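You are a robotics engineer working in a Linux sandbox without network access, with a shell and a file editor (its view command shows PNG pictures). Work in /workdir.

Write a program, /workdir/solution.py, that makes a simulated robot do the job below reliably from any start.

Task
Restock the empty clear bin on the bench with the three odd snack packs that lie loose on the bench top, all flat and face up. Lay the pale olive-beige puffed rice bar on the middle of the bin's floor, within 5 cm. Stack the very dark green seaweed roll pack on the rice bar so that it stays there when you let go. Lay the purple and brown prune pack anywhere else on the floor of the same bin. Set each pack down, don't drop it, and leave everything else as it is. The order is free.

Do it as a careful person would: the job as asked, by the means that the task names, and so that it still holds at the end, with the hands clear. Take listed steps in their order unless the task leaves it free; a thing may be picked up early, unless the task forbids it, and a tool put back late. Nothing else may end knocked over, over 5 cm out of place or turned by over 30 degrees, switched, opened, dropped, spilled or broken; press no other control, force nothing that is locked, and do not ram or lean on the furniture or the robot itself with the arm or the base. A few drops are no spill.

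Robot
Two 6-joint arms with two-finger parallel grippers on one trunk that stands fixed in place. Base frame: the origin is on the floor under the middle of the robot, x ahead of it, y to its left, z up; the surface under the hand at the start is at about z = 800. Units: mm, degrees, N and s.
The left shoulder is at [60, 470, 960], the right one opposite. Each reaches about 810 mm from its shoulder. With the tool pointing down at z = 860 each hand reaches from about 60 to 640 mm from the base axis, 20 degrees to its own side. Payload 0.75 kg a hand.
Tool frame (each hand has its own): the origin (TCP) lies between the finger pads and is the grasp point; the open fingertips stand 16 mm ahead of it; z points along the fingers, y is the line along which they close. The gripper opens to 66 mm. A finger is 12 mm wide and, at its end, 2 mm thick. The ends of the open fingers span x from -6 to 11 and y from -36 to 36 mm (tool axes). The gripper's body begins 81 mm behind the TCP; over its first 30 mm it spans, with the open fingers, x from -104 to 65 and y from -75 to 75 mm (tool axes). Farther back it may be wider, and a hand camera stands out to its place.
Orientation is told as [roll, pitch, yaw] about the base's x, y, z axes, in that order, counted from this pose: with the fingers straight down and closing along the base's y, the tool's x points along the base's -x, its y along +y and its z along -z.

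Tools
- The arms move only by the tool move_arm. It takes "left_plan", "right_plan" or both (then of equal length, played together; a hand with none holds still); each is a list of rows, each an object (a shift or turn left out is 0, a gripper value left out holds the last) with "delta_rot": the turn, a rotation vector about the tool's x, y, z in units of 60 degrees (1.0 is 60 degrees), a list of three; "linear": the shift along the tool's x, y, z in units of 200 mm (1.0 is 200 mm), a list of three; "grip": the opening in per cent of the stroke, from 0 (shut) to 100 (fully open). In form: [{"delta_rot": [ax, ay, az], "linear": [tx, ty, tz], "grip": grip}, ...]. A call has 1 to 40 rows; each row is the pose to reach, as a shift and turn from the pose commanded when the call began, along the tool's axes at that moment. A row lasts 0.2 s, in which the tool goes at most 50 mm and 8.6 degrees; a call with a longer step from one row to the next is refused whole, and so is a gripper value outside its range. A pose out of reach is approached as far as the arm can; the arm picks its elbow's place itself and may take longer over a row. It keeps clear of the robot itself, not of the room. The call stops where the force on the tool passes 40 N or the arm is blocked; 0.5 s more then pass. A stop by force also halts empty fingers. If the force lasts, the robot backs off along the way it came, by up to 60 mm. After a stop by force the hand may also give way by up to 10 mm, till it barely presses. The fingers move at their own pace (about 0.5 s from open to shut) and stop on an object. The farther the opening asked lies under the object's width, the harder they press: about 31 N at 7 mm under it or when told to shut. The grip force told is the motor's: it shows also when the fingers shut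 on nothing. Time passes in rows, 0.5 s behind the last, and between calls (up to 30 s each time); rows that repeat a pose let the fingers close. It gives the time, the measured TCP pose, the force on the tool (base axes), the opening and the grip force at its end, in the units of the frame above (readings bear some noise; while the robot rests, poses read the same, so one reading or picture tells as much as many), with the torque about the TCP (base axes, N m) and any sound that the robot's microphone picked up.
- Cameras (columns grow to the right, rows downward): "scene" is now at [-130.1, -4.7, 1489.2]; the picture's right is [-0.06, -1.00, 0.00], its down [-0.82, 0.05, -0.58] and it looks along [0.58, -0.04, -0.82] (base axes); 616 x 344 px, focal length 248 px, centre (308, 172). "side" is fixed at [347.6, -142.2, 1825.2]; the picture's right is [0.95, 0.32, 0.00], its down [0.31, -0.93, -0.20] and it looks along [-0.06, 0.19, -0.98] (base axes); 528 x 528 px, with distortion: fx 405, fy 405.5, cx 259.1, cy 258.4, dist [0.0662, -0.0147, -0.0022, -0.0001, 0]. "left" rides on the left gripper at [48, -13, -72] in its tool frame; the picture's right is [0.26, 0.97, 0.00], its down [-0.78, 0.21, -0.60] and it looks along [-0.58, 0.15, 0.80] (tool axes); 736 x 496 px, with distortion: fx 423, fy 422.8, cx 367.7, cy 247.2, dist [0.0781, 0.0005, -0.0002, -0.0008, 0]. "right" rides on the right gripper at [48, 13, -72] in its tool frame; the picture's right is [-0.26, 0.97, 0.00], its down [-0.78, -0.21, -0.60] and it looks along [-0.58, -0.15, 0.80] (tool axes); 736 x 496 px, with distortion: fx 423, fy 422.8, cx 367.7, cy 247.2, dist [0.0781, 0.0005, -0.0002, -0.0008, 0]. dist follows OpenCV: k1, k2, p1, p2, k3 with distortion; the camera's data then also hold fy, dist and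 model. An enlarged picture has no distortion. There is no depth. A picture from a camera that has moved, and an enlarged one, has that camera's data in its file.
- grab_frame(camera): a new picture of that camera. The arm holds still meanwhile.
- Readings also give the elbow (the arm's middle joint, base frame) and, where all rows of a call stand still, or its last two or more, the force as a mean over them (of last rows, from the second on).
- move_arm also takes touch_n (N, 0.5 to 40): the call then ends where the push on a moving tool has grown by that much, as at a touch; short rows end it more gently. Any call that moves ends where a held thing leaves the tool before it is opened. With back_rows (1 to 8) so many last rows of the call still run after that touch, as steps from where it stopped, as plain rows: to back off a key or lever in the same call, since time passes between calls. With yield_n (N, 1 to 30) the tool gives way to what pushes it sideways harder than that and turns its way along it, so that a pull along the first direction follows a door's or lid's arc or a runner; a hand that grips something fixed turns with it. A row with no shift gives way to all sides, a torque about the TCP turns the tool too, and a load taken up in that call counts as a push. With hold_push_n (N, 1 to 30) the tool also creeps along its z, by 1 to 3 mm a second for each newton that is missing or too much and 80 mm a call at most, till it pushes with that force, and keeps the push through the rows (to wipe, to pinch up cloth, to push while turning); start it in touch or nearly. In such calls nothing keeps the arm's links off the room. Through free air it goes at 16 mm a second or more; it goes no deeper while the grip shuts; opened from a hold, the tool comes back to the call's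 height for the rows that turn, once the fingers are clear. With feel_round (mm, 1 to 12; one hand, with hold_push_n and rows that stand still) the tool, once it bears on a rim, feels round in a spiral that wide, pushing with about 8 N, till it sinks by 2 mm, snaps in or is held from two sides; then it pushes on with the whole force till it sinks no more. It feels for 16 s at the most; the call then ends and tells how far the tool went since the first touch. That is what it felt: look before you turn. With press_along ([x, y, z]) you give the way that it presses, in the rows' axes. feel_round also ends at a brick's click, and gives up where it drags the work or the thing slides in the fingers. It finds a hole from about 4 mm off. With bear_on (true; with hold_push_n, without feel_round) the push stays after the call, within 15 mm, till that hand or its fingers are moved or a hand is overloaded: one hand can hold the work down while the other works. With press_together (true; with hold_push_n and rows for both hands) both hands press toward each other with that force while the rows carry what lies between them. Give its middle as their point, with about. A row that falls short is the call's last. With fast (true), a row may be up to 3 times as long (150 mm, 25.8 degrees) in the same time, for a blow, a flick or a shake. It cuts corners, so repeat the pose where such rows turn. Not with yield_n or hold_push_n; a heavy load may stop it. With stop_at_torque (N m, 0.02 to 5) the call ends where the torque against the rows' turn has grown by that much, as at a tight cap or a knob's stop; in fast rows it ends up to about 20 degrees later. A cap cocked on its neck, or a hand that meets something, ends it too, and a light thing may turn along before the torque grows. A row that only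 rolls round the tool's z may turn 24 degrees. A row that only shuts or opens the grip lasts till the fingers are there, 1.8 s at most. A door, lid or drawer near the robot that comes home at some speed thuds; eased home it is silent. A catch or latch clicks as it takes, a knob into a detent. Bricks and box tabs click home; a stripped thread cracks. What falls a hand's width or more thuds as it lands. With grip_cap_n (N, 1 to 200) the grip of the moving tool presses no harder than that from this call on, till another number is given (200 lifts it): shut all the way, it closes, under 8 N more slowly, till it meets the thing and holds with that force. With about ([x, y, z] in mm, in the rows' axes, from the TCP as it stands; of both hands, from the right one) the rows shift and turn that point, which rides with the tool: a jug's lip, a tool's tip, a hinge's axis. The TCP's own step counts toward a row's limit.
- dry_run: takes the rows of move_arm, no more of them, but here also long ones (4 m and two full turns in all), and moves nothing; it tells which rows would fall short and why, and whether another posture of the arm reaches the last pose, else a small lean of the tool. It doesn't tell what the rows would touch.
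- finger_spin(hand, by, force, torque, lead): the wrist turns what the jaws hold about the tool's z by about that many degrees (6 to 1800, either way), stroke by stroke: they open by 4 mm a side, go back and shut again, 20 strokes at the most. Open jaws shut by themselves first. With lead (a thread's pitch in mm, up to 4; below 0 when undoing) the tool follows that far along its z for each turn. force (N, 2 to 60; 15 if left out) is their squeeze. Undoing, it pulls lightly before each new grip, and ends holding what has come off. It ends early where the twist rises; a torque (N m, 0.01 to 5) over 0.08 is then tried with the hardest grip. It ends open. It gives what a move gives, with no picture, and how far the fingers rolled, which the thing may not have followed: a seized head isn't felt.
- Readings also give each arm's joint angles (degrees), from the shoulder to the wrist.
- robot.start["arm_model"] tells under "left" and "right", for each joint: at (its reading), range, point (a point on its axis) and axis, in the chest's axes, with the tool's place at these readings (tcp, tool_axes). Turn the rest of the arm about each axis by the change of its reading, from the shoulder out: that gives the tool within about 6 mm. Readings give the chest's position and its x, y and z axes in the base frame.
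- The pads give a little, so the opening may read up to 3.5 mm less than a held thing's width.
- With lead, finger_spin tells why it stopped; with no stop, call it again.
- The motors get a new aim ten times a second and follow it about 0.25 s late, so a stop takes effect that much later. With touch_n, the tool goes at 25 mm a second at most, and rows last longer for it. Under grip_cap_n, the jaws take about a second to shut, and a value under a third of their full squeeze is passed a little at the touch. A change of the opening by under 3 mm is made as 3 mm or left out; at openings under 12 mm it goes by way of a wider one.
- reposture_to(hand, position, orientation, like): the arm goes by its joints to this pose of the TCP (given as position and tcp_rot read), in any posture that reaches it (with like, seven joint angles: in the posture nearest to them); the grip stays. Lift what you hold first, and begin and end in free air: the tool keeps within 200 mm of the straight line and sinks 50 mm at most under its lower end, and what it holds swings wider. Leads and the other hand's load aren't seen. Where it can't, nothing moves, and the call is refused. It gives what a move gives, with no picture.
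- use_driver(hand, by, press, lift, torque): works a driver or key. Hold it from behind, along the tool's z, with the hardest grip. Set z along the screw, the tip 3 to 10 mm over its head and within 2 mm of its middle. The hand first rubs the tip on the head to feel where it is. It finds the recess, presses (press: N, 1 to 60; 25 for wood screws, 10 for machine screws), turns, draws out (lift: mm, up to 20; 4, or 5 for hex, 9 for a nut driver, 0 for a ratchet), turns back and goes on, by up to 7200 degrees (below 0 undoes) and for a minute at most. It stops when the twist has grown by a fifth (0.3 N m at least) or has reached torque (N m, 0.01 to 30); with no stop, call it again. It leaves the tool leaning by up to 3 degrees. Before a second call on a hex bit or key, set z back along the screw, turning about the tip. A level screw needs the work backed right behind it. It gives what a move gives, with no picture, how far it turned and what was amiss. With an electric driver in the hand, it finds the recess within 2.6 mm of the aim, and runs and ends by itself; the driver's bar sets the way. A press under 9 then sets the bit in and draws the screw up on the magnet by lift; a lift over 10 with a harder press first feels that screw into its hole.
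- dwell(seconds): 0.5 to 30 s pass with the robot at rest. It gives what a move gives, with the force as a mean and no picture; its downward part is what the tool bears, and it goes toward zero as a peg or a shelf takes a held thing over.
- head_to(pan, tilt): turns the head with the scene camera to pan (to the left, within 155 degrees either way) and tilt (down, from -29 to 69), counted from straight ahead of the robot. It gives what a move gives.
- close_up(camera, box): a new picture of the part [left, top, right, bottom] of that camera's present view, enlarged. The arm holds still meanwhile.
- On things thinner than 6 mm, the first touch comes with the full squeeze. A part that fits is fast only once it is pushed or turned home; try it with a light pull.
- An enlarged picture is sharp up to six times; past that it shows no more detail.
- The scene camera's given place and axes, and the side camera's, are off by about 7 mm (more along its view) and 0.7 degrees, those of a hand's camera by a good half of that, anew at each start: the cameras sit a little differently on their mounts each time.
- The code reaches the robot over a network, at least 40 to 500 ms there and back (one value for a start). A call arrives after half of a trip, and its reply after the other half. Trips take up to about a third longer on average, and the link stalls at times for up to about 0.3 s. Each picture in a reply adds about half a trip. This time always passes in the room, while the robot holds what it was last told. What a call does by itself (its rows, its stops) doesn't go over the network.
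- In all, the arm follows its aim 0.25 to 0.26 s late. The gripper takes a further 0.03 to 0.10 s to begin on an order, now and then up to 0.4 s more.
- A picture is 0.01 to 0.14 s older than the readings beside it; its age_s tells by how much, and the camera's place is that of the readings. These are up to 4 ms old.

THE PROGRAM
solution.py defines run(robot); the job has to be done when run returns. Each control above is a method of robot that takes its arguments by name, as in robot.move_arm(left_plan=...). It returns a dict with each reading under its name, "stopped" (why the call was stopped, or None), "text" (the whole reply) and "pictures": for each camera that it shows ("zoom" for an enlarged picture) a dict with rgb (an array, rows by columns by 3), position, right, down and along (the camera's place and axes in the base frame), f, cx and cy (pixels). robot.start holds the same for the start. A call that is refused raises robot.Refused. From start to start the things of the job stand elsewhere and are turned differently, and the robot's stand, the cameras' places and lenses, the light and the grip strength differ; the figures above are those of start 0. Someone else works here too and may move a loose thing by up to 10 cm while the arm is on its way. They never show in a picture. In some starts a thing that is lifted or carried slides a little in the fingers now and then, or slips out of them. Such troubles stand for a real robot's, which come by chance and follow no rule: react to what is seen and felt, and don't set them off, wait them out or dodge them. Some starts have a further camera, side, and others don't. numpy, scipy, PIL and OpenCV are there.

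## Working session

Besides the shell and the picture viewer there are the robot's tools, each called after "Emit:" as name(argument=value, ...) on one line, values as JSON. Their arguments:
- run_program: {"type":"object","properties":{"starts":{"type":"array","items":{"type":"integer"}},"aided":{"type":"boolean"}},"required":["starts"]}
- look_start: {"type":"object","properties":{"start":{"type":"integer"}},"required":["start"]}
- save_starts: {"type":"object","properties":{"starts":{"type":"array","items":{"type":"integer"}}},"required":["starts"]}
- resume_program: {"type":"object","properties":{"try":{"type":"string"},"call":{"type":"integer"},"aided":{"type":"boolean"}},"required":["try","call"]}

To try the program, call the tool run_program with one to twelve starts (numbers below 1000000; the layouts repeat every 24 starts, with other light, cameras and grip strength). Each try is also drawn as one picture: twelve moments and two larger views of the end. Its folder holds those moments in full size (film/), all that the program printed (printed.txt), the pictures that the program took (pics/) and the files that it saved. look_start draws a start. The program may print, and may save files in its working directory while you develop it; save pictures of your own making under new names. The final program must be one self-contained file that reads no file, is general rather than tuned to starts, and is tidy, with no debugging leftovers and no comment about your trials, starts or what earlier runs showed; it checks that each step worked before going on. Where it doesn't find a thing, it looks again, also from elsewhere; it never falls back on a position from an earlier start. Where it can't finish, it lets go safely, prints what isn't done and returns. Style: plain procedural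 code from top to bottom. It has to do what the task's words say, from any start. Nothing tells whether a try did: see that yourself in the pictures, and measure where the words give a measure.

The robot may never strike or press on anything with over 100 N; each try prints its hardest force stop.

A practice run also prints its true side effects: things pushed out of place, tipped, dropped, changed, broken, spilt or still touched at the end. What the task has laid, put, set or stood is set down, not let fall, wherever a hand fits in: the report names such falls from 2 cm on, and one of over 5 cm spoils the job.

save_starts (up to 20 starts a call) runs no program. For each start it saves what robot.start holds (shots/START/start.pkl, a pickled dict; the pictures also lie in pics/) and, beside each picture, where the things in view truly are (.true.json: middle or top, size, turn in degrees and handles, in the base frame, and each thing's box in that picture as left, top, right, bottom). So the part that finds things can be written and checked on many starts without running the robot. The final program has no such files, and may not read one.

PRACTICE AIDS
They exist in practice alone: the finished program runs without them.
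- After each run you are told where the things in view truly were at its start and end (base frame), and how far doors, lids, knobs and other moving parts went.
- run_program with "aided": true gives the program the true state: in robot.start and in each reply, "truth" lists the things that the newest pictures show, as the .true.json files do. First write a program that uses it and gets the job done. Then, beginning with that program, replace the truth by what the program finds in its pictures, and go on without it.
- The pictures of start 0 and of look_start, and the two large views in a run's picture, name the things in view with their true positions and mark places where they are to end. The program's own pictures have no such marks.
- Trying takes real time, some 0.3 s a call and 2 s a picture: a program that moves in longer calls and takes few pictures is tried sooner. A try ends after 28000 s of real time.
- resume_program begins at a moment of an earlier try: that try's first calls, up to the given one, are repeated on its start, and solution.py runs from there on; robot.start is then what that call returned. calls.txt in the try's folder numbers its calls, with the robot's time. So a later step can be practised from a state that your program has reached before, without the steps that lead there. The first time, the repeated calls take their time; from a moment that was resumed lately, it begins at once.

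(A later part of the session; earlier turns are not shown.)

```bash
cd /workdir; wc -l src.py; sed -n 1,400p src.py
```

```text
1139 src.py
"""Restocks the empty clear bin: rice bar in the middle, seaweed pack on top of it, prune pack beside them.

The program looks over the bench, does the first thing that is still amiss, and looks again, until all is in place.
Units are mm and degrees. A hand's pose is x, y, z, roll, lean, yaw; a pack is x, y, z, yaw, tilt; the bin is x, y, yaw.
"""
import itertools

import cv2
import numpy as np
from scipy import ndimage
from scipy.spatial.transform import Rotation

BENCH_Z = 800.0
FLOOR_Z = BENCH_Z + 4
BIN_HALF = (158, 108)
PACK_SIZE = {'rice': (104, 58, 28), 'seaweed': (104, 58, 22), 'prune': (104, 56, 22)}
PACK_HALF = (52, 29)
WAIST = {'rice': 2.0, 'seaweed': 2.1, 'prune': 1.1}
# Mean and spread of each pack's main colour and of its mark, against the bench, as tones() gives them.
PRINT = {'rice': (((-0.5, 0.03, -0.22), (0.25, 0.04, 0.07)), ((-0.25, -0.01, -0.04), (0.25, 0.04, 0.07))),
         'seaweed': (((-1.15, -0.05, -0.18), (0.35, 0.04, 0.09)), ((-0.8, -0.07, -0.6), (0.35, 0.05, 0.2))),
         'prune': (((-0.68, 0.16, -0.07), (0.3, 0.06, 0.08)), ((-0.6, 0.18, 0.27), (0.3, 0.08, 0.11)))}
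STACK_RISE = 23.0
GOAL_WORDS = {'middle': "on the middle of the bin's floor", 'aside': "on the bin's floor", 'stack': 'on the rice bar'}
MAX_ROUNDS = 16

SHOULDER = {'left': np.array([60, 470, 960.0]), 'right': np.array([60, -470, 960.0])}
PARK = {'left': (300, 470, 1070, 0, 0, 0), 'right': (280, -440, 1090, 0, 0, 0)}
REACH, WRIST = 590.0, 200.0
OPEN = 66.0
# The packs are soft: a set opening carries them, a set force would crush them.
HOLD = {'rice': 41.0, 'seaweed': 38.0, 'prune': 35.0}
TIP_GAP = 1.5
TRAVEL_Z = 975.0
LEANS = (-10, 0, 10, 20, 30, 40)
TURNS = np.arange(0, 360, 15)
UP = np.array([0, 0, 1.0])
CLUTTER_CORNER, CLUTTER_CELL = np.array([150, -600, BENCH_Z]), np.array([6, 6, 30])


# Geometry

def wrap(degrees):
    return (degrees + 180) % 360 - 180


def turn(axis, degrees):
    return Rotation.from_euler(axis, degrees, degrees=True).as_matrix()


def tool_axes(pose):
    """Lean tips the top of the tool toward its own x."""
    return turn('yxz', [-pose[4], pose[3], pose[5]]) @ np.diag([-1.0, 1, -1])


def bearing(hand, places):
    d = np.asarray(places)[..., :2] - SHOULDER[hand][:2]
    return np.degrees(np.arctan2(d[..., 1], d[..., 0]))


def unwound(hand, pose):
    """The same pose with its yaw counted from the arm's own direction, so that the wrist never winds up."""
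    return np.r_[pose[:5], bearing(hand, pose) + wrap(pose[5] - bearing(hand, pose))]


def raised(pose, z):
    return np.r_[pose[:2], z, pose[3:]]


def backed(pose, distance):
    return np.r_[pose[:3] - distance * tool_axes(pose)[:, 2], pose[3:]]


def from_bin(job, points):
    return np.asarray(points) @ turn('z', job['bin'][2]).T + [*job['bin'][:2], BENCH_Z]


def bin_local(job, places):
    return (np.asarray(places)[..., :2] - job['bin'][:2]) @ turn('z', job['bin'][2])[:2, :2]


def in_bin(job, places):
    return np.all(np.abs(bin_local(job, places)) < BIN_HALF, axis=-1)


def gap_to_box(points, box, half, top, side=1):
    """Least room (negative for a clash) between sets of points and an upright box at (x, y, yaw).

    With side -1 the points belong inside its walls. Room in height counts more, since it is better known."""
    local = (points[..., :2] - np.float32(box[:2])) @ np.float32(turn('z', box[2])[:2, :2])
    over_x, over_y = np.abs(local[..., 0]) - half[0], np.abs(local[..., 1]) - half[1]
    level = side * (np.hypot(np.maximum(over_x, 0), np.maximum(over_y, 0)) + np.minimum(np.maximum(over_x, over_y), 0))
    above = 1.6 * (points[..., 2] - (top(local) if callable(top) else top))
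    return (np.hypot(np.maximum(level, 0), np.maximum(above, 0)) + np.minimum(np.maximum(level, above), 0)).min(-1)


def wall_top(local):
    return BENCH_Z + np.where((local[..., 0] < -120) & (np.abs(local[..., 1]) < 85), 95, 125)


def gap_to_pack(points, pack):
    return gap_to_box(points, pack[[0, 1, 3]], PACK_HALF, pack[2] + 12)


def pack_rim(pack):
    return pack_outline('rice')[0][1::3, 0] @ turn('z', pack[3]).T + pack[:3]


def gap_between(pack, other):
    """The room between two packs as seen from above."""
    grid = np.array(list(itertools.product(np.linspace(-52, 52, 9), np.linspace(-28, 28, 5), [0])))
    return gap_to_box(grid @ turn('z', pack[3]).T + pack[:3], other[[0, 1, 3]], PACK_HALF, np.inf)


# Shapes

def pillow(name, u, v, pinch=0.0):
    """Points on a pack's upper face in its own frame, for u and v from -1 to 1. Fingers pinch its waist."""
    length, width, height = PACK_SIZE[name]
    half = width / 2 - WAIST[name] * (1 - u * u) - pinch * np.exp(-(u / 0.4) ** 2)
    rise = np.maximum(1 - np.abs(u / 0.88) ** 3, 0) ** 0.75 * (1 - np.abs(v) ** 2.5) ** 0.6
    return np.stack([u * (length / 2 - 0.7), v * half, rise * height / 2], -1)


def pack_outline(name, pinch=0.0):
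    """For places round a pack's seam: the points that may form its silhouette there, and the seam's direction."""
    long, short = np.linspace(-0.95, 0.95, 22), np.linspace(-0.9, 0.9, 12)
    u = np.r_[long, np.ones(12), -long, -np.ones(12)][:, None]
    v = np.r_[-np.ones(22), short, np.ones(22), -short][:, None]
    inward, end = np.array([1, 0.93, 0.85, 0.75, 0.6]), np.abs(u) == 1
    upper = pillow(name, u * np.where(end, inward, 1), v * np.where(end, 1, inward), pinch)
    ahead = np.repeat([(1, 0, 0), (0, 1, 0), (-1, 0, 0), (0, -1, 0)], [22, 12, 22, 12], 0)
    return np.concatenate([upper, upper * [1, 1, -1]], 1), ahead


def print_regions(name, u, v):
    """Where a pack's main colour and its mark lie, for places u, v (mm) on it."""
    body = (np.abs(u) < 51) & (np.abs(v) < 27)
    mark = {'rice': (np.abs(u) < 20) & (np.abs(v) < 13), 'seaweed': np.hypot((u - 28) / 12, v / 17) < 1,
            'prune': (u > 6) & (u < 45)}[name]
    return body & ~mark, body & mark


def finger_corners(opening, side):
    corners = np.array([(-14.8, 36.3, -20), (-2.5, 33, 16), (7.4, 33, 16), (7.4, 35.5, 16), (14.7, 51.6, -20)])
    return (corners + [0, (opening - OPEN) / 2, 0]) * [1, side, 1]


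def finger_outline():
    """The open fingers' silhouette as the hand's camera sees it, in the tool frame."""
    rim, ahead = [], []
    for side in (1, -1):
        corners = finger_corners(OPEN, side)[::side]
        for a, b in zip(corners, corners[1:]):
            if np.linalg.norm(b - a) > 5:
                rim += list(np.linspace(a, b, 14)[1:-1])
                ahead += [(a - b) / np.linalg.norm(b - a)] * 12
    return np.array(rim)[:, None], np.array(ahead)


def hand_hull(hand):
    """Points along the edges of the open gripper, its cameras and its wrist, in the tool frame."""
    eye = -13 if hand == 'left' else 13
    edges = []
    for x, y, z in (((-22, 20), (-75, 75), (-71, -98)), ((45, 65), (eye - 10, eye + 10), (-66, -92)),
                    ((-104, -60), (-22, 22), (-92, -145)), ((-35, 35), (-35, 35), (-135, -230))):
        corners = list(itertools.product(x, y, z))
        edges += [(a, b) for a, b in itertools.combinations(corners, 2) if np.not_equal(a, b).sum() == 1]
    for sx, sy in itertools.product((1, -1), (1, -1)):
        knee = (15 * sx, 52 * sy, -20)
        edges += [((2 + 5 * sx, 36 * sy, 16), knee), (knee, (22 * sx, 62 * sy, -71))]
    points = np.vstack([np.linspace(a, b, int(np.linalg.norm(np.subtract(a, b)) / 30) + 2) for a, b in edges])
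    return np.unique(points.round(), axis=0)


def bin_wires():
    """Points on the bin's rims and upright edges, their directions and their wires' numbers. Its x points to the back."""
    wires = [[(158, -108, 125), (158, 108, 125)]]
    for y in (-108, 108):
        wires += [[(158, y, 125), (0, y, 125)], [(-158, y, 95), (-158, y * 0.42, 95)],
                  [(0, y, 125), (-120, y, 125), (-140, y, 120), (-153, y, 109), (-158, y, 95)],
                  [(-158, y, 95), (-158, y, 0)], [(158, y, 125), (158, y, 0)]]
    points, ahead, number = [], [], []
    for k, wire in enumerate(wires):
        for a, b in zip(np.array(wire, float), np.array(wire[1:], float)):
            count = int(np.linalg.norm(b - a) / 14) + 1
            points += [a + (b - a) * (i + 0.5) / count for i in range(count)]
            ahead += [(b - a) / np.linalg.norm(b - a)] * count
            number += [k] * count
    return np.array(points), np.array(ahead), np.array(number)


# Reading pictures

def project(cam, points):
    """Pixel places (column, row) of points."""
    d = np.asarray(points, float) - cam['position']
    depth = np.maximum(d @ cam['along'], 1.0)
    x, y = d @ cam['right'] / depth, d @ cam['down'] / depth
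    if 'dist' in cam:
        k1, k2, p1, p2 = cam['dist'][:4]
        r2 = np.minimum(x * x + y * y, 4.0)
        gain = 1 + k1 * r2 + k2 * r2 * r2
        x, y = x * gain + 2 * p1 * x * y + p2 * (r2 + 2 * x * x), y * gain + p1 * (r2 + 2 * y * y) + 2 * p2 * x * y
    return np.stack([cam['cx'] + cam['f'] * x, cam['cy'] + cam.get('fy', cam['f']) * y], -1) - 0.5


def along_ray(cam, point, z):
    """The point at height z that the camera sees in the same place."""
    return cam['position'] + (point - cam['position']) * (z - cam['position'][2]) / (point[2] - cam['position'][2])


def moved_camera(cam, rot, pos):
    return dict(cam, position=rot @ cam['position'] + pos, **{k: rot @ cam[k] for k in ('right', 'down', 'along')})


def sample(image, pixels):
    return cv2.remap(np.float32(image), np.float32(pixels), None, cv2.INTER_LINEAR)


def tones(cam, blur=1.0):
    """Log brightness, red over green and blue over green; the light only adds a constant to each."""
    r, g, b = np.log(cv2.GaussianBlur(np.float32(cam['rgb']), (0, 0), blur) + 5).transpose(2, 0, 1)
    return np.dstack([(r + g + b) / 3, r - g, b - g])


def bench_tone(colours):
    return np.median(colours[colours[:, 0] >= np.percentile(colours[:, 0], 60)], 0)


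def silhouette(cam, points, grow=0):
    mask = np.zeros(cam['rgb'].shape[:2], np.uint8)
    cv2.fillConvexPoly(mask, cv2.convexHull(np.int32(project(cam, np.reshape(points, (-1, 3))).round())), 1)
    return cv2.dilate(mask, np.ones((2 * grow + 1, 2 * grow + 1)))


def pack_silhouette(cam, name, pack, grow=0):
    return silhouette(cam, pack_outline(name)[0] @ turn('z', pack[3]).T + pack[:3], grow)


def fit_outline(cam, inside, usable, rim, ahead, pose, start, slack, reach):
    """Moves a rigid outline onto the border of the region 'inside', seeking 'reach' pixels to either side.

    A pose is a rotation matrix and a position here; slack (mm, degrees) holds it near the pose 'start'.
    Returns the pose, the share of the visible outline that lies on a border, and the share that is visible."""
    planes = tones(cam) * [1, 3, 3]
    steps = np.arange(-reach - 8, reach + 9)
    rot, pos = pose
    for spread in (reach / 2, reach / 4, 3, 1.5):
        world = rim @ rot.T + pos
        pixels = project(cam, world)
        along = project(cam, world[:, 0] + ahead @ rot.T) - pixels[:, 0]
        normal = np.c_[-along[:, 1], along[:, 0]] / np.linalg.norm(along, axis=1, keepdims=True)
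        outermost = np.arange(len(rim)), np.einsum('nkj,nj->nk', pixels, normal).argmax(1)
        world, pixels = world[outermost], pixels[outermost]
        moved = [world + e for e in np.eye(3)] + [world + np.cross(np.radians(e), world - pos) for e in np.eye(3)]
        slope = np.stack([((project(cam, m) - pixels) * normal).sum(1) for m in moved], 1)
        line = pixels[:, None] + steps[:, None] * normal[:, None]
        seen = ndimage.minimum_filter1d(sample(usable, line), 7) > 0.9
        sharp = np.linalg.norm(np.gradient(sample(planes, line), axis=1), axis=2)
        drop = ndimage.correlate1d(sample(inside, line), np.r_[np.ones(8), 0, -np.ones(8)] / 8)
        border = np.maximum(drop, 0) ** 2 * sharp / (sharp + 0.06) * seen
        off = np.r_[pos - start[1], Rotation.from_matrix(rot @ start[0].T).as_rotvec(degrees=True)]
        change = np.zeros(6)
        for _ in range(8):
            weight = border * np.exp(-0.5 * ((steps - (slope @ change)[:, None]) / spread) ** 2)
            aim = weight @ steps / (weight.sum(1) + 1e-9)
            trust = weight.sum(1) / (weight.sum(1) + 0.2) / (2 * spread) ** 2
            change = np.linalg.solve(slope.T * trust @ slope + np.diag(1 / np.square(slack)),
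                                     slope.T @ (trust * aim) - off / np.square(slack))
        rot, pos = Rotation.from_rotvec(change[3:], degrees=True).as_matrix() @ rot, pos + change[:3]
    shown = seen[:, len(steps) // 2]
    return (rot, pos), (weight.sum(1)[shown] > 0.2).sum() / max(shown.sum(), 1), shown.mean()


def fit_pack(cam, usable, name, pose, slack):
    """Fits a pack's outline, fresh or with the waist that fingers leave. The pose, how well it fits, how much is seen."""
    return max((fit_waisted(cam, usable, name, pose, slack, pinch) for pinch in (0, 4)), key=lambda found: found[1])


def fit_waisted(cam, usable, name, pose, slack, pinch):
    """Fits one outline, telling the pack from what lies round it by the colours of this very picture."""
    rim, ahead = pack_outline(name, pinch)
    cells = np.int32(np.clip((tones(cam, 1.5) - [1.5, -1.2, -1.4]) / [0.2, 0.06, 0.06], 0, 39)) @ [1600, 40, 1]
    start = pose
    for margin in (8, 3):
        scale = cam['f'] / max((pose[1] - cam['position']) @ cam['along'], 50)
        mask = silhouette(cam, rim @ pose[0].T + pose[1])
        depth = (cv2.distanceTransform(mask, cv2.DIST_L2, 3) - cv2.distanceTransform(1 - mask, cv2.DIST_L2, 3)) / scale
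        own, other = [ndimage.gaussian_filter(np.bincount(cells[zone & (usable > 0)], minlength=40 ** 3)
                                              .reshape(40, 40, 40) / (zone.sum() + 1.0), 0.8).ravel()
                      for zone in (depth > margin / 2 + pinch, (depth < -margin / 2) & (depth > -20))]
        inside = ((own + 1e-7) / (own + other + 2e-7))[cells]
        pose, fit, shown = fit_outline(cam, inside, usable, rim, ahead, pose, start, slack, int(margin * scale) + 6)
    return pose, fit, shown


def as_pack(rot, pos):
    return np.r_[pos, np.degrees(np.arctan2(rot[1, 0], rot[0, 0])), np.degrees(np.arccos(min(rot[2, 2], 1)))]


def search_pack(cam, usable, name, middle, half, yaws):
    """The best match of a pack's colours within 'half' of the point 'middle': its score and the pack."""
    xs, ys = [middle[k] + np.arange(-half[k] - 66, half[k] + 67, 3.0) for k in (0, 1)]
    grid = np.stack(np.broadcast_arrays(xs[None], ys[:, None], middle[2] + PACK_SIZE[name][2] / 4), -1)
    pixels = project(cam, grid)
    seen = np.float32(sample(usable, pixels) > 0.9)
    best = 0.0, np.r_[middle, 0, 0]
    if seen.sum() < 300:
        return best
    colours = sample(tones(cam, 1.2 * cam['f'] / np.linalg.norm(middle - cam['position'])), pixels)
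    colours -= bench_tone(colours[seen > 0])
    likes = [np.float32(seen * np.exp(-0.25 * (((colours - mean) / spread) ** 2).sum(-1))) for mean, spread in PRINT[name]]
    for yaw in yaws:
        u, v = np.tensordot(turn('z', -yaw)[:2, :2], np.meshgrid(np.arange(-66, 67, 3), np.arange(-66, 67, 3)), 1)
        main, mark = print_regions(name, u, v)
        ring = (np.abs(u) < 62) & (np.abs(v) < 39) & ~((np.abs(u) < 54) & (np.abs(v) < 31))
        in_main, in_mark, shown, in_ring, ring_shown = [
            cv2.matchTemplate(image, np.float32(region), cv2.TM_CCORR) for image, region in
            ((likes[0], main), (likes[1], mark), (seen, main | mark), (likes[0], ring), (seen, ring))]
        score = (in_main + in_mark) / (0.75 * shown + 0.25 * (main | mark).sum()) - 0.6 * in_ring / (ring_shown + 20)
        if score.max() > best[0]:
            row, column = np.unravel_index(score.argmax(), score.shape)
            best = float(score.max()), np.array([xs[column + 22], ys[row + 22], middle[2], yaw, 0])
    return best


def face_pattern(cam, name, rot, pos, margin=0):
    """The fine pattern on the middle of a pack's face, spread out flat at a pixel a mm."""
    u, v = np.meshgrid(np.arange(-30 - margin, 31 + margin), np.arange(-16 - margin // 4, 17 + margin // 4))
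    z = pillow(name, np.clip(u / 52, -0.6, 0.6), np.clip(v / 29, -0.55, 0.55))[..., 2]
    flat = sample(cam['light'], project(cam, np.dstack([u, v, z]) @ rot.T + pos))
    return np.tanh((cv2.GaussianBlur(flat, (0, 0), 0.7) - cv2.GaussianBlur(flat, (0, 0), 3)) / 0.1)


def line_maps(cam):
    """How much each pixel looks like a thin dark line on a plain ground, for twelve directions."""
    light = tones(cam, 0.5)[..., 0]
    x, y = np.meshgrid(np.arange(-10, 11), np.arange(-10, 11))
    maps = []
    for angle in np.radians(np.arange(0, 180, 15)):
        along, across = x * np.cos(angle) + y * np.sin(angle), (y * np.cos(angle) - x * np.sin(angle)) / 1.4
        bell = np.exp(-0.5 * (across ** 2 + (along / 4) ** 2))
        kernel = (across ** 2 - (across ** 2 * bell).sum() / bell.sum()) * bell
        maps.append(cv2.filter2D(light, -1, kernel / bell.sum()))
    maps = np.array(maps)
    busy = cv2.GaussianBlur(np.abs(maps).mean(0), (0, 0), 6) + 2 * np.percentile(np.abs(maps), 40) + 1e-5
    return np.clip(maps / busy / 2, 0, 1)


def match_bin(cam, maps, middle, xs, ys, yaws):
    """For each yaw, the shift from 'middle' at which the bin's wires lie best on lines: (score, x, y, yaw), best first."""
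    points, ahead, number = bin_wires()
    share = np.eye(number.max() + 1)[number] / np.bincount(number)
    places = middle + np.array([(x, y, 0) for x in xs for y in ys])
    found = []
    for yaw in yaws:
        world = places[:, None] + points @ turn('z', yaw).T
        pixels = project(cam, world)
        along = project(cam, world + ahead @ turn('z', yaw).T) - pixels
        way = np.int32(np.round(np.degrees(np.arctan2(along[..., 1], along[..., 0])) / 15)) % 12
        column, row = np.int32(np.clip(pixels.round(), 0, np.array(maps.shape[:0:-1]) - 1)).transpose(2, 0, 1)
        score = np.sqrt(maps[way, row, column] @ share + 0.05) @ np.bincount(number) / len(number)
        found.append((score.max(), *places[score.argmax(), :2], yaw))
    return sorted(found, reverse=True)


def label_seen(cam, x, y, yaw):
    """How well the place of the front wall's label card stands out in colour from the bin's floor."""
    card = [[(-160, u, v) for u in range(-30, 31, 6)] for v in range(45, 85, 5)]
    floor = [[(u, v, 0) for u in range(-140, 141, 10)] for v in range(-90, 91, 10)]
    card, floor = [sample(tones(cam)[..., 2], project(cam, np.array(p) @ turn('z', yaw).T + [x, y, BENCH_Z]))
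                   for p in (card, floor)]
    return np.clip(np.abs(card - np.median(floor)) / 0.15, 0, 1).mean()


def search_bin(cam, middle, half, yaws):
    """The best match of the clear bin, either way round, within 'half' of the place 'middle': its score and the bin."""
    maps, near, found = line_maps(cam), np.arange(-8, 8.1, 1.0), []
    wide = ndimage.maximum_filter(maps, (1, 5, 5))
    xs, ys = [np.arange(-h, h + 1, 7) for h in half]
    for flip in (0, 180):
        for _, x, y, yaw in match_bin(cam, wide, np.r_[middle, BENCH_Z], xs, ys, yaws + flip)[:3]:
            for z in BENCH_Z + np.array([-14, 0, 14]):
                start = along_ray(cam, np.array([x, y, BENCH_Z]), z)
                score, *place, turned = match_bin(cam, maps, start, 2 * near, near[::2], yaw + np.arange(-2, 2.1, 0.5))[0]
                place = along_ray(cam, np.r_[place, z], BENCH_Z)[:2]
                found.append((score + 0.2 * label_seen(cam, *place, turned), *place, turned))
    return max(found)[0], np.array(max(found)[1:])


def clutter_map(job, cam):
    """For several heights, the distance to whatever else may stand that high on the bench.

    A column is taken as filled as far up as the camera sees no bench behind it. The green tray is known to be low,
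    and a heap may have clear walls round it."""
    grid = CLUTTER_CORNER + np.moveaxis(np.indices((100, 200, 7)), 0, -1) * CLUTTER_CELL
    pixels = project(cam, grid)
    colours = tones(cam, 1.5)
    colours -= bench_tone(sample(colours, pixels[20:60, 30:170, 0]).reshape(-1, 3))
```

```bash
cd /workdir; sed -n 400,800p src.py
```

```text
    colours -= bench_tone(sample(colours, pixels[20:60, 30:170, 0]).reshape(-1, 3))
    busy = np.uint8((np.hypot(colours[..., 1], colours[..., 2]) > 0.11) | (colours[..., 0] < -0.55))
    for name, pack in job['packs'].items():
        busy &= 1 - pack_silhouette(cam, name, pack, 7)
    busy &= 1 - silhouette(cam, from_bin(job, bin_wires()[0]), 2)
    busy = cv2.morphologyEx(busy, cv2.MORPH_CLOSE, np.ones((15, 15)))
    filled = np.cumprod(sample(busy, pixels.reshape(100, -1, 2)).reshape(100, 200, 7) > 0.5, 2) > 0
    job['bench'] = ndimage.distance_transform_edt(~filled[..., 0]) * CLUTTER_CELL[0]
    filled &= (np.cumsum(~filled[..., 0], 0) > 15)[..., None]
    green = ndimage.binary_opening(sample(colours[..., 1], pixels[..., 0, :]) < -0.3, iterations=1)
    if green.any():
        tray = cv2.fillConvexPoly(np.zeros(green.shape, np.uint8), cv2.convexHull(cv2.findNonZero(np.uint8(green))), 1)
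        filled[ndimage.binary_dilation(tray, iterations=4), 2:] = False
    filled[ndimage.binary_dilation(filled[..., 2], iterations=3), :4] = True
    filled[-1] = True
    return np.dstack([ndimage.distance_transform_edt(~f) - ndimage.distance_transform_edt(f)
                      for f in np.moveaxis(filled, 2, 0)]) * CLUTTER_CELL[0]


def clutter_cells(job, points):
    cells = np.int32(np.floor((points - CLUTTER_CORNER) / CLUTTER_CELL + [0.5, 0.5, 0]))
    return tuple(np.moveaxis(np.clip(cells, 0, np.array(job['clutter'].shape) - 1), -1, 0))


# Planning

def pull_in(hand, places, axes, extra=0):
    """The nearest places at the same height that the tool reaches."""
    wrist = places - WRIST * axes[:, 2] - SHOULDER[hand]
    out = np.linalg.norm(wrist[..., :2], axis=-1, keepdims=True)
    limit = np.sqrt(np.maximum((REACH + extra) ** 2 - wrist[..., 2:] ** 2, 200.0 ** 2))
    return places + wrist * [1, 1, 0] * (np.clip(out, 160, limit) / out - 1)


def within_reach(hand, places, axes):
    """Whether the arm gets there with its wrist joints well inside their ranges and clear of the trunk."""
    wrist = places - WRIST * axes[:, 2] - SHOULDER[hand]
    out, span = np.linalg.norm(wrist[:, :2], axis=1), np.linalg.norm(wrist, axis=1)
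    slope = np.arctan2(wrist[:, 2], out) - np.arccos(np.minimum((span ** 2 + 300 ** 2 - 306 ** 2) / (600 * span), 1))
    forearm = np.c_[wrist[:, :2] * (np.cos(slope) / out)[:, None], np.sin(slope)]
    hinge = np.cross(forearm, axes[:, 2])
    bend = np.degrees(np.arccos(np.clip(forearm @ axes[:, 2], -1, 1)))
    twist = np.degrees(np.arccos(hinge @ axes[:, 1] / (np.linalg.norm(hinge, axis=1) + 1e-9)))
    yaw = np.degrees(np.arctan2(-axes[0, 1], axes[1, 1]))
    return ((span <= REACH) & (out > 180) & (wrist[:, 0] > 80) & (bend > 25) & (bend < 118) & (twist < 155)
            & (np.abs(wrap(yaw - bearing(hand, places))) < 150) & (places[:, 0] > 207 + 33 * abs(axes[0, 1])))


def grasp_offset(name, lean):
    """From a lying pack's middle to the TCP, for a tool yaw of zero."""
    angle = np.radians(lean)
    back = 16 + (TIP_GAP + 5 * abs(np.sin(angle)) - PACK_SIZE[name][2] / 2) / np.cos(angle)
    return np.array([2 - back * np.sin(angle), 0, back * np.cos(angle)])


def grasp_pose(hand, name, pack, lean, turned, ahead=0):
    """The hand's pose at a pack, turned from its long axis and shifted along the tool's own heading."""
    yaw = pack[3] + turned
    return unwound(hand, np.r_[pack[:3] + turn('z', yaw) @ (grasp_offset(name, lean) + [ahead, 0, 0]), 0, lean, yaw])


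def room(job, hand, places, axes, way, others, load=()):
    """The room that the hand and its load have at these TCP places, and on the way there from the direction 'way'."""
    result = np.full(len(places), -99.0)
    ok = within_reach(hand, places + job['drift'][hand][:3], commanded(job, hand, job['bin'], axes))
    if ok.any():
        shape = np.float32([*(job['hull'][hand] @ axes.T), *load])
        inside = in_bin(job, places[ok])
        gaps = []
        for back in (90, 45, 0):
            points = np.float32(pull_in(hand, places[ok] + back * way, axes))[:, None] + shape[shape[:, 2] < 160 - back]
            gaps.append(gap_to_box(points, job['bin'], BIN_HALF, wall_top, np.where(inside, -1, 1)[:, None]) - 2)
            if not inside.all():
                gaps.append(job['clutter'][clutter_cells(job, points)].min(-1) * 0.7 + 4)
        result[ok] = np.min(gaps + [gap_to_pack(points, pack) + 6 for pack in others], axis=0)
    return result


def risk(gap):
    return np.exp(-np.maximum(gap, -40) / 8)


def other_packs(job, name):
    """The packs that are in the way of this one; what lies under it is not."""
    own = job['packs'].get(name)
    return [pack for other, pack in job['packs'].items() if other != name and (own is None or pack[2] > own[2] - 8)]


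def pose_risk(job, hand, name, pose):
    axes = tool_axes(pose)
    return risk(room(job, hand, pose[None, :3], axes, -axes[:, 2], other_packs(job, name))[0] + 5)


def pick_options(job, name, pack):
    """The ways to take a pack, as (risk, hand, lean, turn). A way that has missed counts as riskier."""
    options = [(pose_risk(job, hand, name, grasp_pose(hand, name, pack, lean, turned)) + 0.0008 * abs(lean - 5)
                + 0.04 * job['misses'].count(('pick', name, hand, lean, turned)), hand, lean, turned)
               for hand, lean, turned in itertools.product(SHOULDER, LEANS, (0, 180))]
    return sorted(option for option in options if option[0] < 100)


def lay_options(job, name, picks, spots, others):
    """For each tool yaw (TURNS from the bin's) and spot: the least risk of taking the pack and laying it there, and how."""
    least = np.full((len(TURNS), len(spots)), 1e3)
    how = np.zeros(least.shape + (2,), int)
    for hand, lean in itertools.product({pick[1] for pick in picks}, LEANS):
        cost, k = min((pick[0] + 0.0002 * (pick[2] - lean) ** 2 + 0.001 * max(abs(pick[2] - lean) - 20, 0) ** 2, k)
                      for k, pick in enumerate(picks) if pick[1] == hand)
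        cost += 0.15 * job['misses'].count(('lay', name, hand, lean))
        for j, yaw in enumerate(job['bin'][2] + TURNS):
            offset = turn('z', yaw) @ grasp_offset(name, lean)
            axes, load = tool_axes([0, 0, 0, 0, lean, yaw]), pack_rim(np.r_[-offset, yaw])
            total = cost + risk(room(job, hand, spots + offset, axes, UP, others, load))
            how[j, total < least[j]] = k, lean
            least[j] = np.minimum(least[j], total)
    return least, how


def floor_spots(job, name, half):
    grid = [(x, y, 0) for x in range(-half[0], half[0] + 1, 12) for y in range(-half[1], half[1] + 1, 12)]
    return from_bin(job, grid) + UP * (FLOOR_Z - BENCH_Z + PACK_SIZE[name][2] / 2)


def crossing_cost(yaws, yaw):
    return 0.04 * np.sin(np.radians(yaws - yaw)) ** 2


def detour_cost(job, name):
    return 0.06 * job['misses'].count(('detour', name))


def relay_options(job, name, picks, others):
    """The picks that become possible once the pack has been laid elsewhere on the bench, each with the plan for that."""
    spots = np.array([(x, y, BENCH_Z + PACK_SIZE[name][2] / 2) for x in range(250, 480, 25) for y in range(-300, 301, 25)])
    spots = spots[(job['bench'][clutter_cells(job, spots)[:2]] > 60) & ~in_bin(job, spots)]
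    if not (picks and len(spots)):
        return {}
    least, how = lay_options(job, name, picks, spots, others)
    relays, yaws = {}, job['bin'][2] + TURNS
    for hand, lean in itertools.product(SHOULDER, LEANS):
        places = np.vstack([spots, spots + (spots - SHOULDER[hand]) * [0.025, 0.025, 0]])
        again = np.zeros(least.shape)
        for j, yaw in enumerate(yaws):
            axes, offset = tool_axes([0, 0, 0, 0, lean, yaw]), turn('z', yaw) @ grasp_offset(name, lean)
            again[j] = risk(room(job, hand, places + offset, axes, -axes[:, 2], others).reshape(2, -1).min(0))
        total = 0.2 + 0.0008 * abs(lean - 5) + least + np.minimum(again, np.roll(again, len(TURNS) // 2, 0))
        j, k = np.unravel_index(total.argmin(), total.shape)
        relays[total[j, k] + detour_cost(job, name), hand, lean, -1] = {
            'goal': 'bench', 'pick': picks[how[j, k, 0]], 'spot': spots[k], 'lean': how[j, k, 1], 'yaw': yaws[j]}
    return relays


def push_options(job, name):
    """The picks that become possible once the pack has been slid aside, each with the plan for that."""
    pack, pushes = job['packs'][name], {}
    inside = in_bin(job, pack)
    for heading, distance in itertools.product((0, 90, 180, 270), (40, 65)):
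        after = pack + np.r_[turn('z', pack[3] + heading)[:, 0] * distance, 0, 0]
        gaps = [gap_to_box(pack_rim(after), job['bin'], BIN_HALF, np.inf, -1 if inside else 1)]
        gaps += [gap_between(after, other) for other in other_packs(job, name)]
        if min(gaps) < 8 or not (inside or job['bench'][clutter_cells(job, after[:3])[:2]] > 35):
            continue
        behind, strokes = PACK_HALF[heading % 180 // 90] + 16, []
        for hand, lean, sign in itertools.product(SHOULDER, LEANS, (1, -1)):
            turned, ends = heading + 90 - 90 * sign, (-sign * behind, sign * (distance - behind + 10))
            cost = sum(pose_risk(job, hand, name, grasp_pose(hand, name, pack, lean, turned, end)) for end in ends)
            cost += 0.001 * abs(lean) + 0.0003 * distance + (0.05 if heading % 180 == 0 else 0)
            strokes.append((cost + 0.15 * job['misses'].count(('push', name, hand, turned)), hand, lean, turned, *ends))
        stroke = min(strokes)
        for cost, hand, lean, _ in pick_options(job, name, after) if stroke[0] < 1.5 else []:
            pushes[0.12 + 0.4 * stroke[0] + cost + detour_cost(job, name), hand, lean, -2] = {'stroke': stroke[1:]}
    return pushes


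def later_picks(job, name):
    """The ways to take a pack later on, when the others are out of the way."""
    picks = pick_options(job, name, job['packs'][name])
    return [*picks, *push_options(job, name), *relay_options(job, name, picks, [])]


def later_risk(job, spots):
    """For each yaw and spot of the rice bar, the risk that is left for stacking on it and for the prune pack."""
    total, yaws = np.zeros((len(TURNS), len(spots))), job['bin'][2] + TURNS
    picks = {name: later_picks(job, name) for name in ('seaweed', 'prune') if name in job['packs']}
    if picks.get('seaweed'):
        least = lay_options(job, 'seaweed', picks['seaweed'], spots + STACK_RISE * UP, [])[0]
        total += [(least + crossing_cost(yaws, yaw)[:, None]).min(0) for yaw in yaws]
    if picks.get('prune'):
        free = floor_spots(job, 'prune', (120, 72))
        least, how = lay_options(job, 'prune', picks['prune'], free, [])
        j, k = np.nonzero(least < least.min() + 0.5)
        low = np.array([(2, -36, 16), (2, 36, 16), (65, -20, -66), (65, 20, -66)])
        shapes = {lean: [*pack_rim(np.zeros(4)), *(low @ tool_axes([0, 0, 0, 0, lean, 0]).T + grasp_offset('prune', lean))]
                  for lean in LEANS}
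        points = np.float32([shapes[how[a, b, 1]] @ turn('z', yaws[a]).T + free[b] for a, b in zip(j, k)])
        total += [[(least[j, k] + risk(gap_to_pack(points, np.r_[spot, yaw]) + 6)).min() for spot in spots] for yaw in yaws]
    return total


def middle_place(job):
    return np.r_[from_bin(job, [0, 0, 18]), job['bin'][2] + 90, 0]


def plan_lay(job, name, goal, picks):
    """The first move of the safest way to get a pack to its goal ('middle', 'stack' or 'aside'), or None.

    It is a stroke that slides the pack clear, or a pick with the spot, lean and yaw for laying it down."""
    if not picks or (goal == 'stack' and 'rice' not in job['packs']):
        return None
    others, yaws = [pack for other, pack in job['packs'].items() if other != name], job['bin'][2] + TURNS
    rice, detours = job['packs'].get('rice'), relay_options(job, name, picks, others)
    detours.update(push_options(job, name) if name in job['packs'] else {})
    if goal == 'middle':
        spots = floor_spots(job, name, (24, 24))
        spots = spots[np.linalg.norm(bin_local(job, spots), axis=1) < 28]
        extra = later_risk(job, spots) + 0.0001 * (bin_local(job, spots) ** 2).sum(1)
    elif goal == 'stack':
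        spots, others = rice[None, :3] + STACK_RISE * UP, [pack for pack in others if pack is not rice]
        extra = crossing_cost(yaws, rice[3])[:, None]
    else:
        spots, extra = floor_spots(job, name, (120, 72)), 0
        others += [middle_place(job)] if rice is None or not in_bin(job, rice) else []
    picks = [*picks, *detours]
    least, how = lay_options(job, name, picks, spots, others)
    j, k = np.unravel_index((least + extra).argmin(), least.shape)
    pick, yaw = picks[how[j, k, 0]], yaws[j]
    if goal == 'stack' and abs(wrap(2 * (rice[3] - yaw))) < 16:
        yaw += wrap(2 * (rice[3] - yaw)) / 2
    plan = detours.get(pick, {'goal': goal, 'pick': pick, 'spot': spots[k], 'lean': how[j, k, 1], 'yaw': yaw})
    note(job, 'plan', name, plan.get('goal', 'push'), 'risk', least[j, k].round(2), (least + extra).min().round(2), *([plan['stroke']] if 'stroke' in plan else [np.round(plan['pick'][0], 2), plan['pick'][1:], bin_local(job, plan['spot']).round(), plan['lean'], round(plan['yaw'])]))
    return dict(plan, risk=least[j, k]) if least[j, k] < 2 else None


# Moving

def slant(job, hand, place):
    """The turn from the direction in which the arm reads its tool to the one that it truly has, as far as it is known."""
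    return Rotation.from_rotvec(turn('z', bearing(hand, place)) @ job['slant'][hand], degrees=True)


def commanded(job, hand, place, axes):
    """The axes that the arm has to be told so that its tool truly has the given ones."""
    return slant(job, hand, place).as_matrix().T @ axes


def read_pose(job, hand):
    place, angles = job['read'][hand + '_position'], job['read'][hand + '_tcp_rot']
    true = slant(job, hand, place) * Rotation.from_euler('xyz', angles, degrees=True)
    back, roll, yaw = true.as_euler('yxz', degrees=True)
    return unwound(hand, np.array([*place, roll, -back, yaw]))


def send(job, hand, rows, end):
    """Plays rows that end at the pose 'end'. False if the arm was stopped or fell well short of it."""
    try:
        job['read'] = job['robot'].move_arm(**{hand + '_plan': rows})
    except job['robot'].Refused as refusal:
        print(f'A move of the {hand} arm was refused: {refusal}')
        return False
    short = job['read']['stopped'] or 'out of reach' in job['read']['text']
    job['aim'][hand] = read_pose(job, hand) if short else end
    note(job, 'STOP', hand, job['read']['stopped'] or [l for l in job['read']['text'].splitlines() if 'out of reach' in l], job['aim'][hand].round(), job['read'][hand + '_ft_force']) if short else None
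    return not job['read']['stopped'] and np.linalg.norm(job['aim'][hand][:3] - end[:3]) < 25


def move(job, hand, goals, step=40):
    """Moves through these poses, kept within reach, by 'step' mm a row at most. False if stopped on the way."""
    poses, last = [job['aim'][hand]], job['aim'][hand]
    for goal in np.array(goals, float):
        count = max(np.linalg.norm(goal[:3] - last[:3]) / step, np.abs(goal[3:] - last[3:]).sum() / 7, 1)
        for pose in np.linspace(last, goal, int(np.ceil(count)) + 1)[1:]:
            pose = np.r_[pull_in(hand, pose[:3], commanded(job, hand, pose, tool_axes(pose)), 8), pose[3:]]
            poses += list(np.linspace(poses[-1], pose, int(np.linalg.norm(pose[:3] - poses[-1][:3]) / 48) + 2)[1:])
        last = goal
    for first in range(1, len(poses), 40):
        part = [job['aim'][hand], *poses[first:first + 40]]
        axes = [commanded(job, hand, pose, tool_axes(pose)) for pose in part]
        rows = [{'linear': list((pose[:3] - part[0][:3]) @ axes[0] / 200),
                 'delta_rot': list(Rotation.from_matrix(axes[0].T @ turned).as_rotvec(degrees=True) / 60)}
                for pose, turned in zip(part, axes)]
        if not send(job, hand, rows[1:], part[-1]):
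            return False
    return True


def settle(job, hand, goal, within=1.0, tries=5, step=12):
    """Leads the soft arm until its readings agree with the goal. False if it was stopped."""
    for _ in range(tries):
        error = goal - read_pose(job, hand)
        error[5] = wrap(error[5])
        note(job, 'settle', within, error.round(1), job['read'][hand + '_ft_force'], file='trace.txt')
        if np.linalg.norm(error[:2]) < within and abs(error[2]) < 1.5 * within and np.abs(error[3:]).max() < 2 * within:
            break
        if not move(job, hand, [job['aim'][hand] + error], step):
            return False
    return True


def touch_down(job, hand, goal, way):
    """Leads the hand from the direction 'way' down to the goal or onto what is under it. False if it was stopped.

    It goes by short steps, since the joints stick and slip, and eases off in the end so that the fingers can slide."""
    for _ in range(10):
        above = read_pose(job, hand)[2] - goal[2]
        if above < 1.5 or (above < 6 and job['read'][hand + '_ft_force'][2] > 12):
            break
        if not settle(job, hand, goal + np.r_[way * max(above - 6, 0) / way[2], 0, 0, 0], 1, 1, 4):
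            return False
    for _ in range(6):
        note(job, 'ease', 0, (goal - read_pose(job, hand)).round(1), job['read'][hand + '_ft_force'], file='trace.txt')
        if job['read'][hand + '_ft_force'][2] < 7:
            break
        move(job, hand, [raised(job['aim'][hand], job['aim'][hand][2] + 2)])
    return True


def rest(job):
    job['read'] = job['robot'].dwell(seconds=0.5)


def set_opening(job, hand, opening):
    """Opens the fingers at once, or closes them by small steps."""
    for _ in range(3):
        width = job['read'][hand + '_grip_width']
        if abs(width - opening) > 2.5:
            widths = np.linspace(width, opening, max(int((width - opening) / 5), 1) + 1)[1:]
            send(job, hand, [{'grip': 100 * width / OPEN} for width in widths], job['aim'][hand])
            rest(job)


def rise(job, hand):
    """Straight up to the height for travelling, slowly at first."""
    for _ in range(3):
        aim = job['aim'][hand]
        if aim[2] >= TRAVEL_Z - 1 or (move(job, hand, [raised(aim, min(aim[2] + 35, TRAVEL_Z))], 12)
                                      and move(job, hand, [raised(aim, TRAVEL_Z)], 30)):
            return True
    return False


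def travel(job, hand, pose):
    """Over all things to the place above a pose."""
    return rise(job, hand) and move(job, hand, [raised(pose, max(pose[2], TRAVEL_Z))])


def park(job, hand):
    for _ in range(2):
        if np.abs(job['aim'][hand] - PARK[hand]).max() > 1 and rise(job, hand):
            aim = job['aim'][hand]
            move(job, hand, [raised(aim, max(aim[2], TRAVEL_Z + 40)), PARK[hand]])


# Looking

def zoom(job, place, focal):
    """An enlarged picture of the scene camera round a place, with this focal length."""
    cam = job['scene']
    size = np.array(cam['rgb'].shape[1::-1])
    half = size / 2 * min(cam['f'] / focal, 1)
    middle = np.clip(project(cam, place) + 0.5, half, size - half)
    return job['robot'].close_up(camera='scene', box=[*(middle - half), *(middle + half)])['pictures']['zoom']


def aim_head(job, pan):
    job['read'] = job['robot'].head_to(pan=pan, tilt=54)
    job['scene'] = job['robot'].grab_frame(camera='scene')['pictures']['scene']


def hand_view(job, hand):
    """A picture of the hand's camera with its place in the tool frame, and the pixels that the fingers leave free.

    The camera's true seat is found from the open fingers, the only thing that is dark in all its pictures."""
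    rest(job)
    rgb = job['robot'].grab_frame(camera=hand)['pictures'][hand]['rgb']
    opening = job['read'][hand + '_grip_width']
    if opening > OPEN - 1:
        given, straight = job['given'][hand], (np.eye(3), np.zeros(3))
        given['rgb'] = np.maximum(given['rgb'], rgb)
        light = tones(given)[..., 0]
        (rot, pos), fit, _ = fit_outline(given, light < np.percentile(light, 20) + 0.7, np.ones_like(light),
                                         *finger_outline(), straight, straight, [5, 5, 5, 0.3, 0.3, 0.3], 50)
        if fit >= job['eye'][hand].get('fit', 0) - 0.02:
            job['eye'][hand] = dict(moved_camera(given, rot.T, -pos @ rot), fit=fit)
    cam = dict(job['eye'][hand], rgb=rgb, light=tones({'rgb': rgb}, 1.5)[..., 0])
    usable = np.ones(rgb.shape[:2], np.uint8)
    for side in (1, -1):
        c = finger_corners(opening, side)
        usable &= 1 - silhouette(cam, [*c, c[1] + (c[0] - c[1]) * 1.7, c[3] + (c[4] - c[3]) * 2.1], 3)
    return cam, usable


def learn_slant(job, hand, face):
    """A pack on the bench lies level, so the direction in which its face seems to point tells the arm's error."""
    before = read_pose(job, hand)
    error = np.degrees(np.cross(face, UP)) @ turn('z', bearing(hand, before))
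    job['slant'][hand] = np.clip(job['slant'][hand] + 0.5 * np.clip(error, -5, 5), -6, 6)
    job['aim'][hand] = job['aim'][hand] + wrap(read_pose(job, hand) - before)
    note(job, 'slant', hand, error.round(1), job['slant'][hand].round(1))


def look_close(job, hand, name, pack, radius, yaws=(-10, -5, 0, 5, 10), least=0.22):
```

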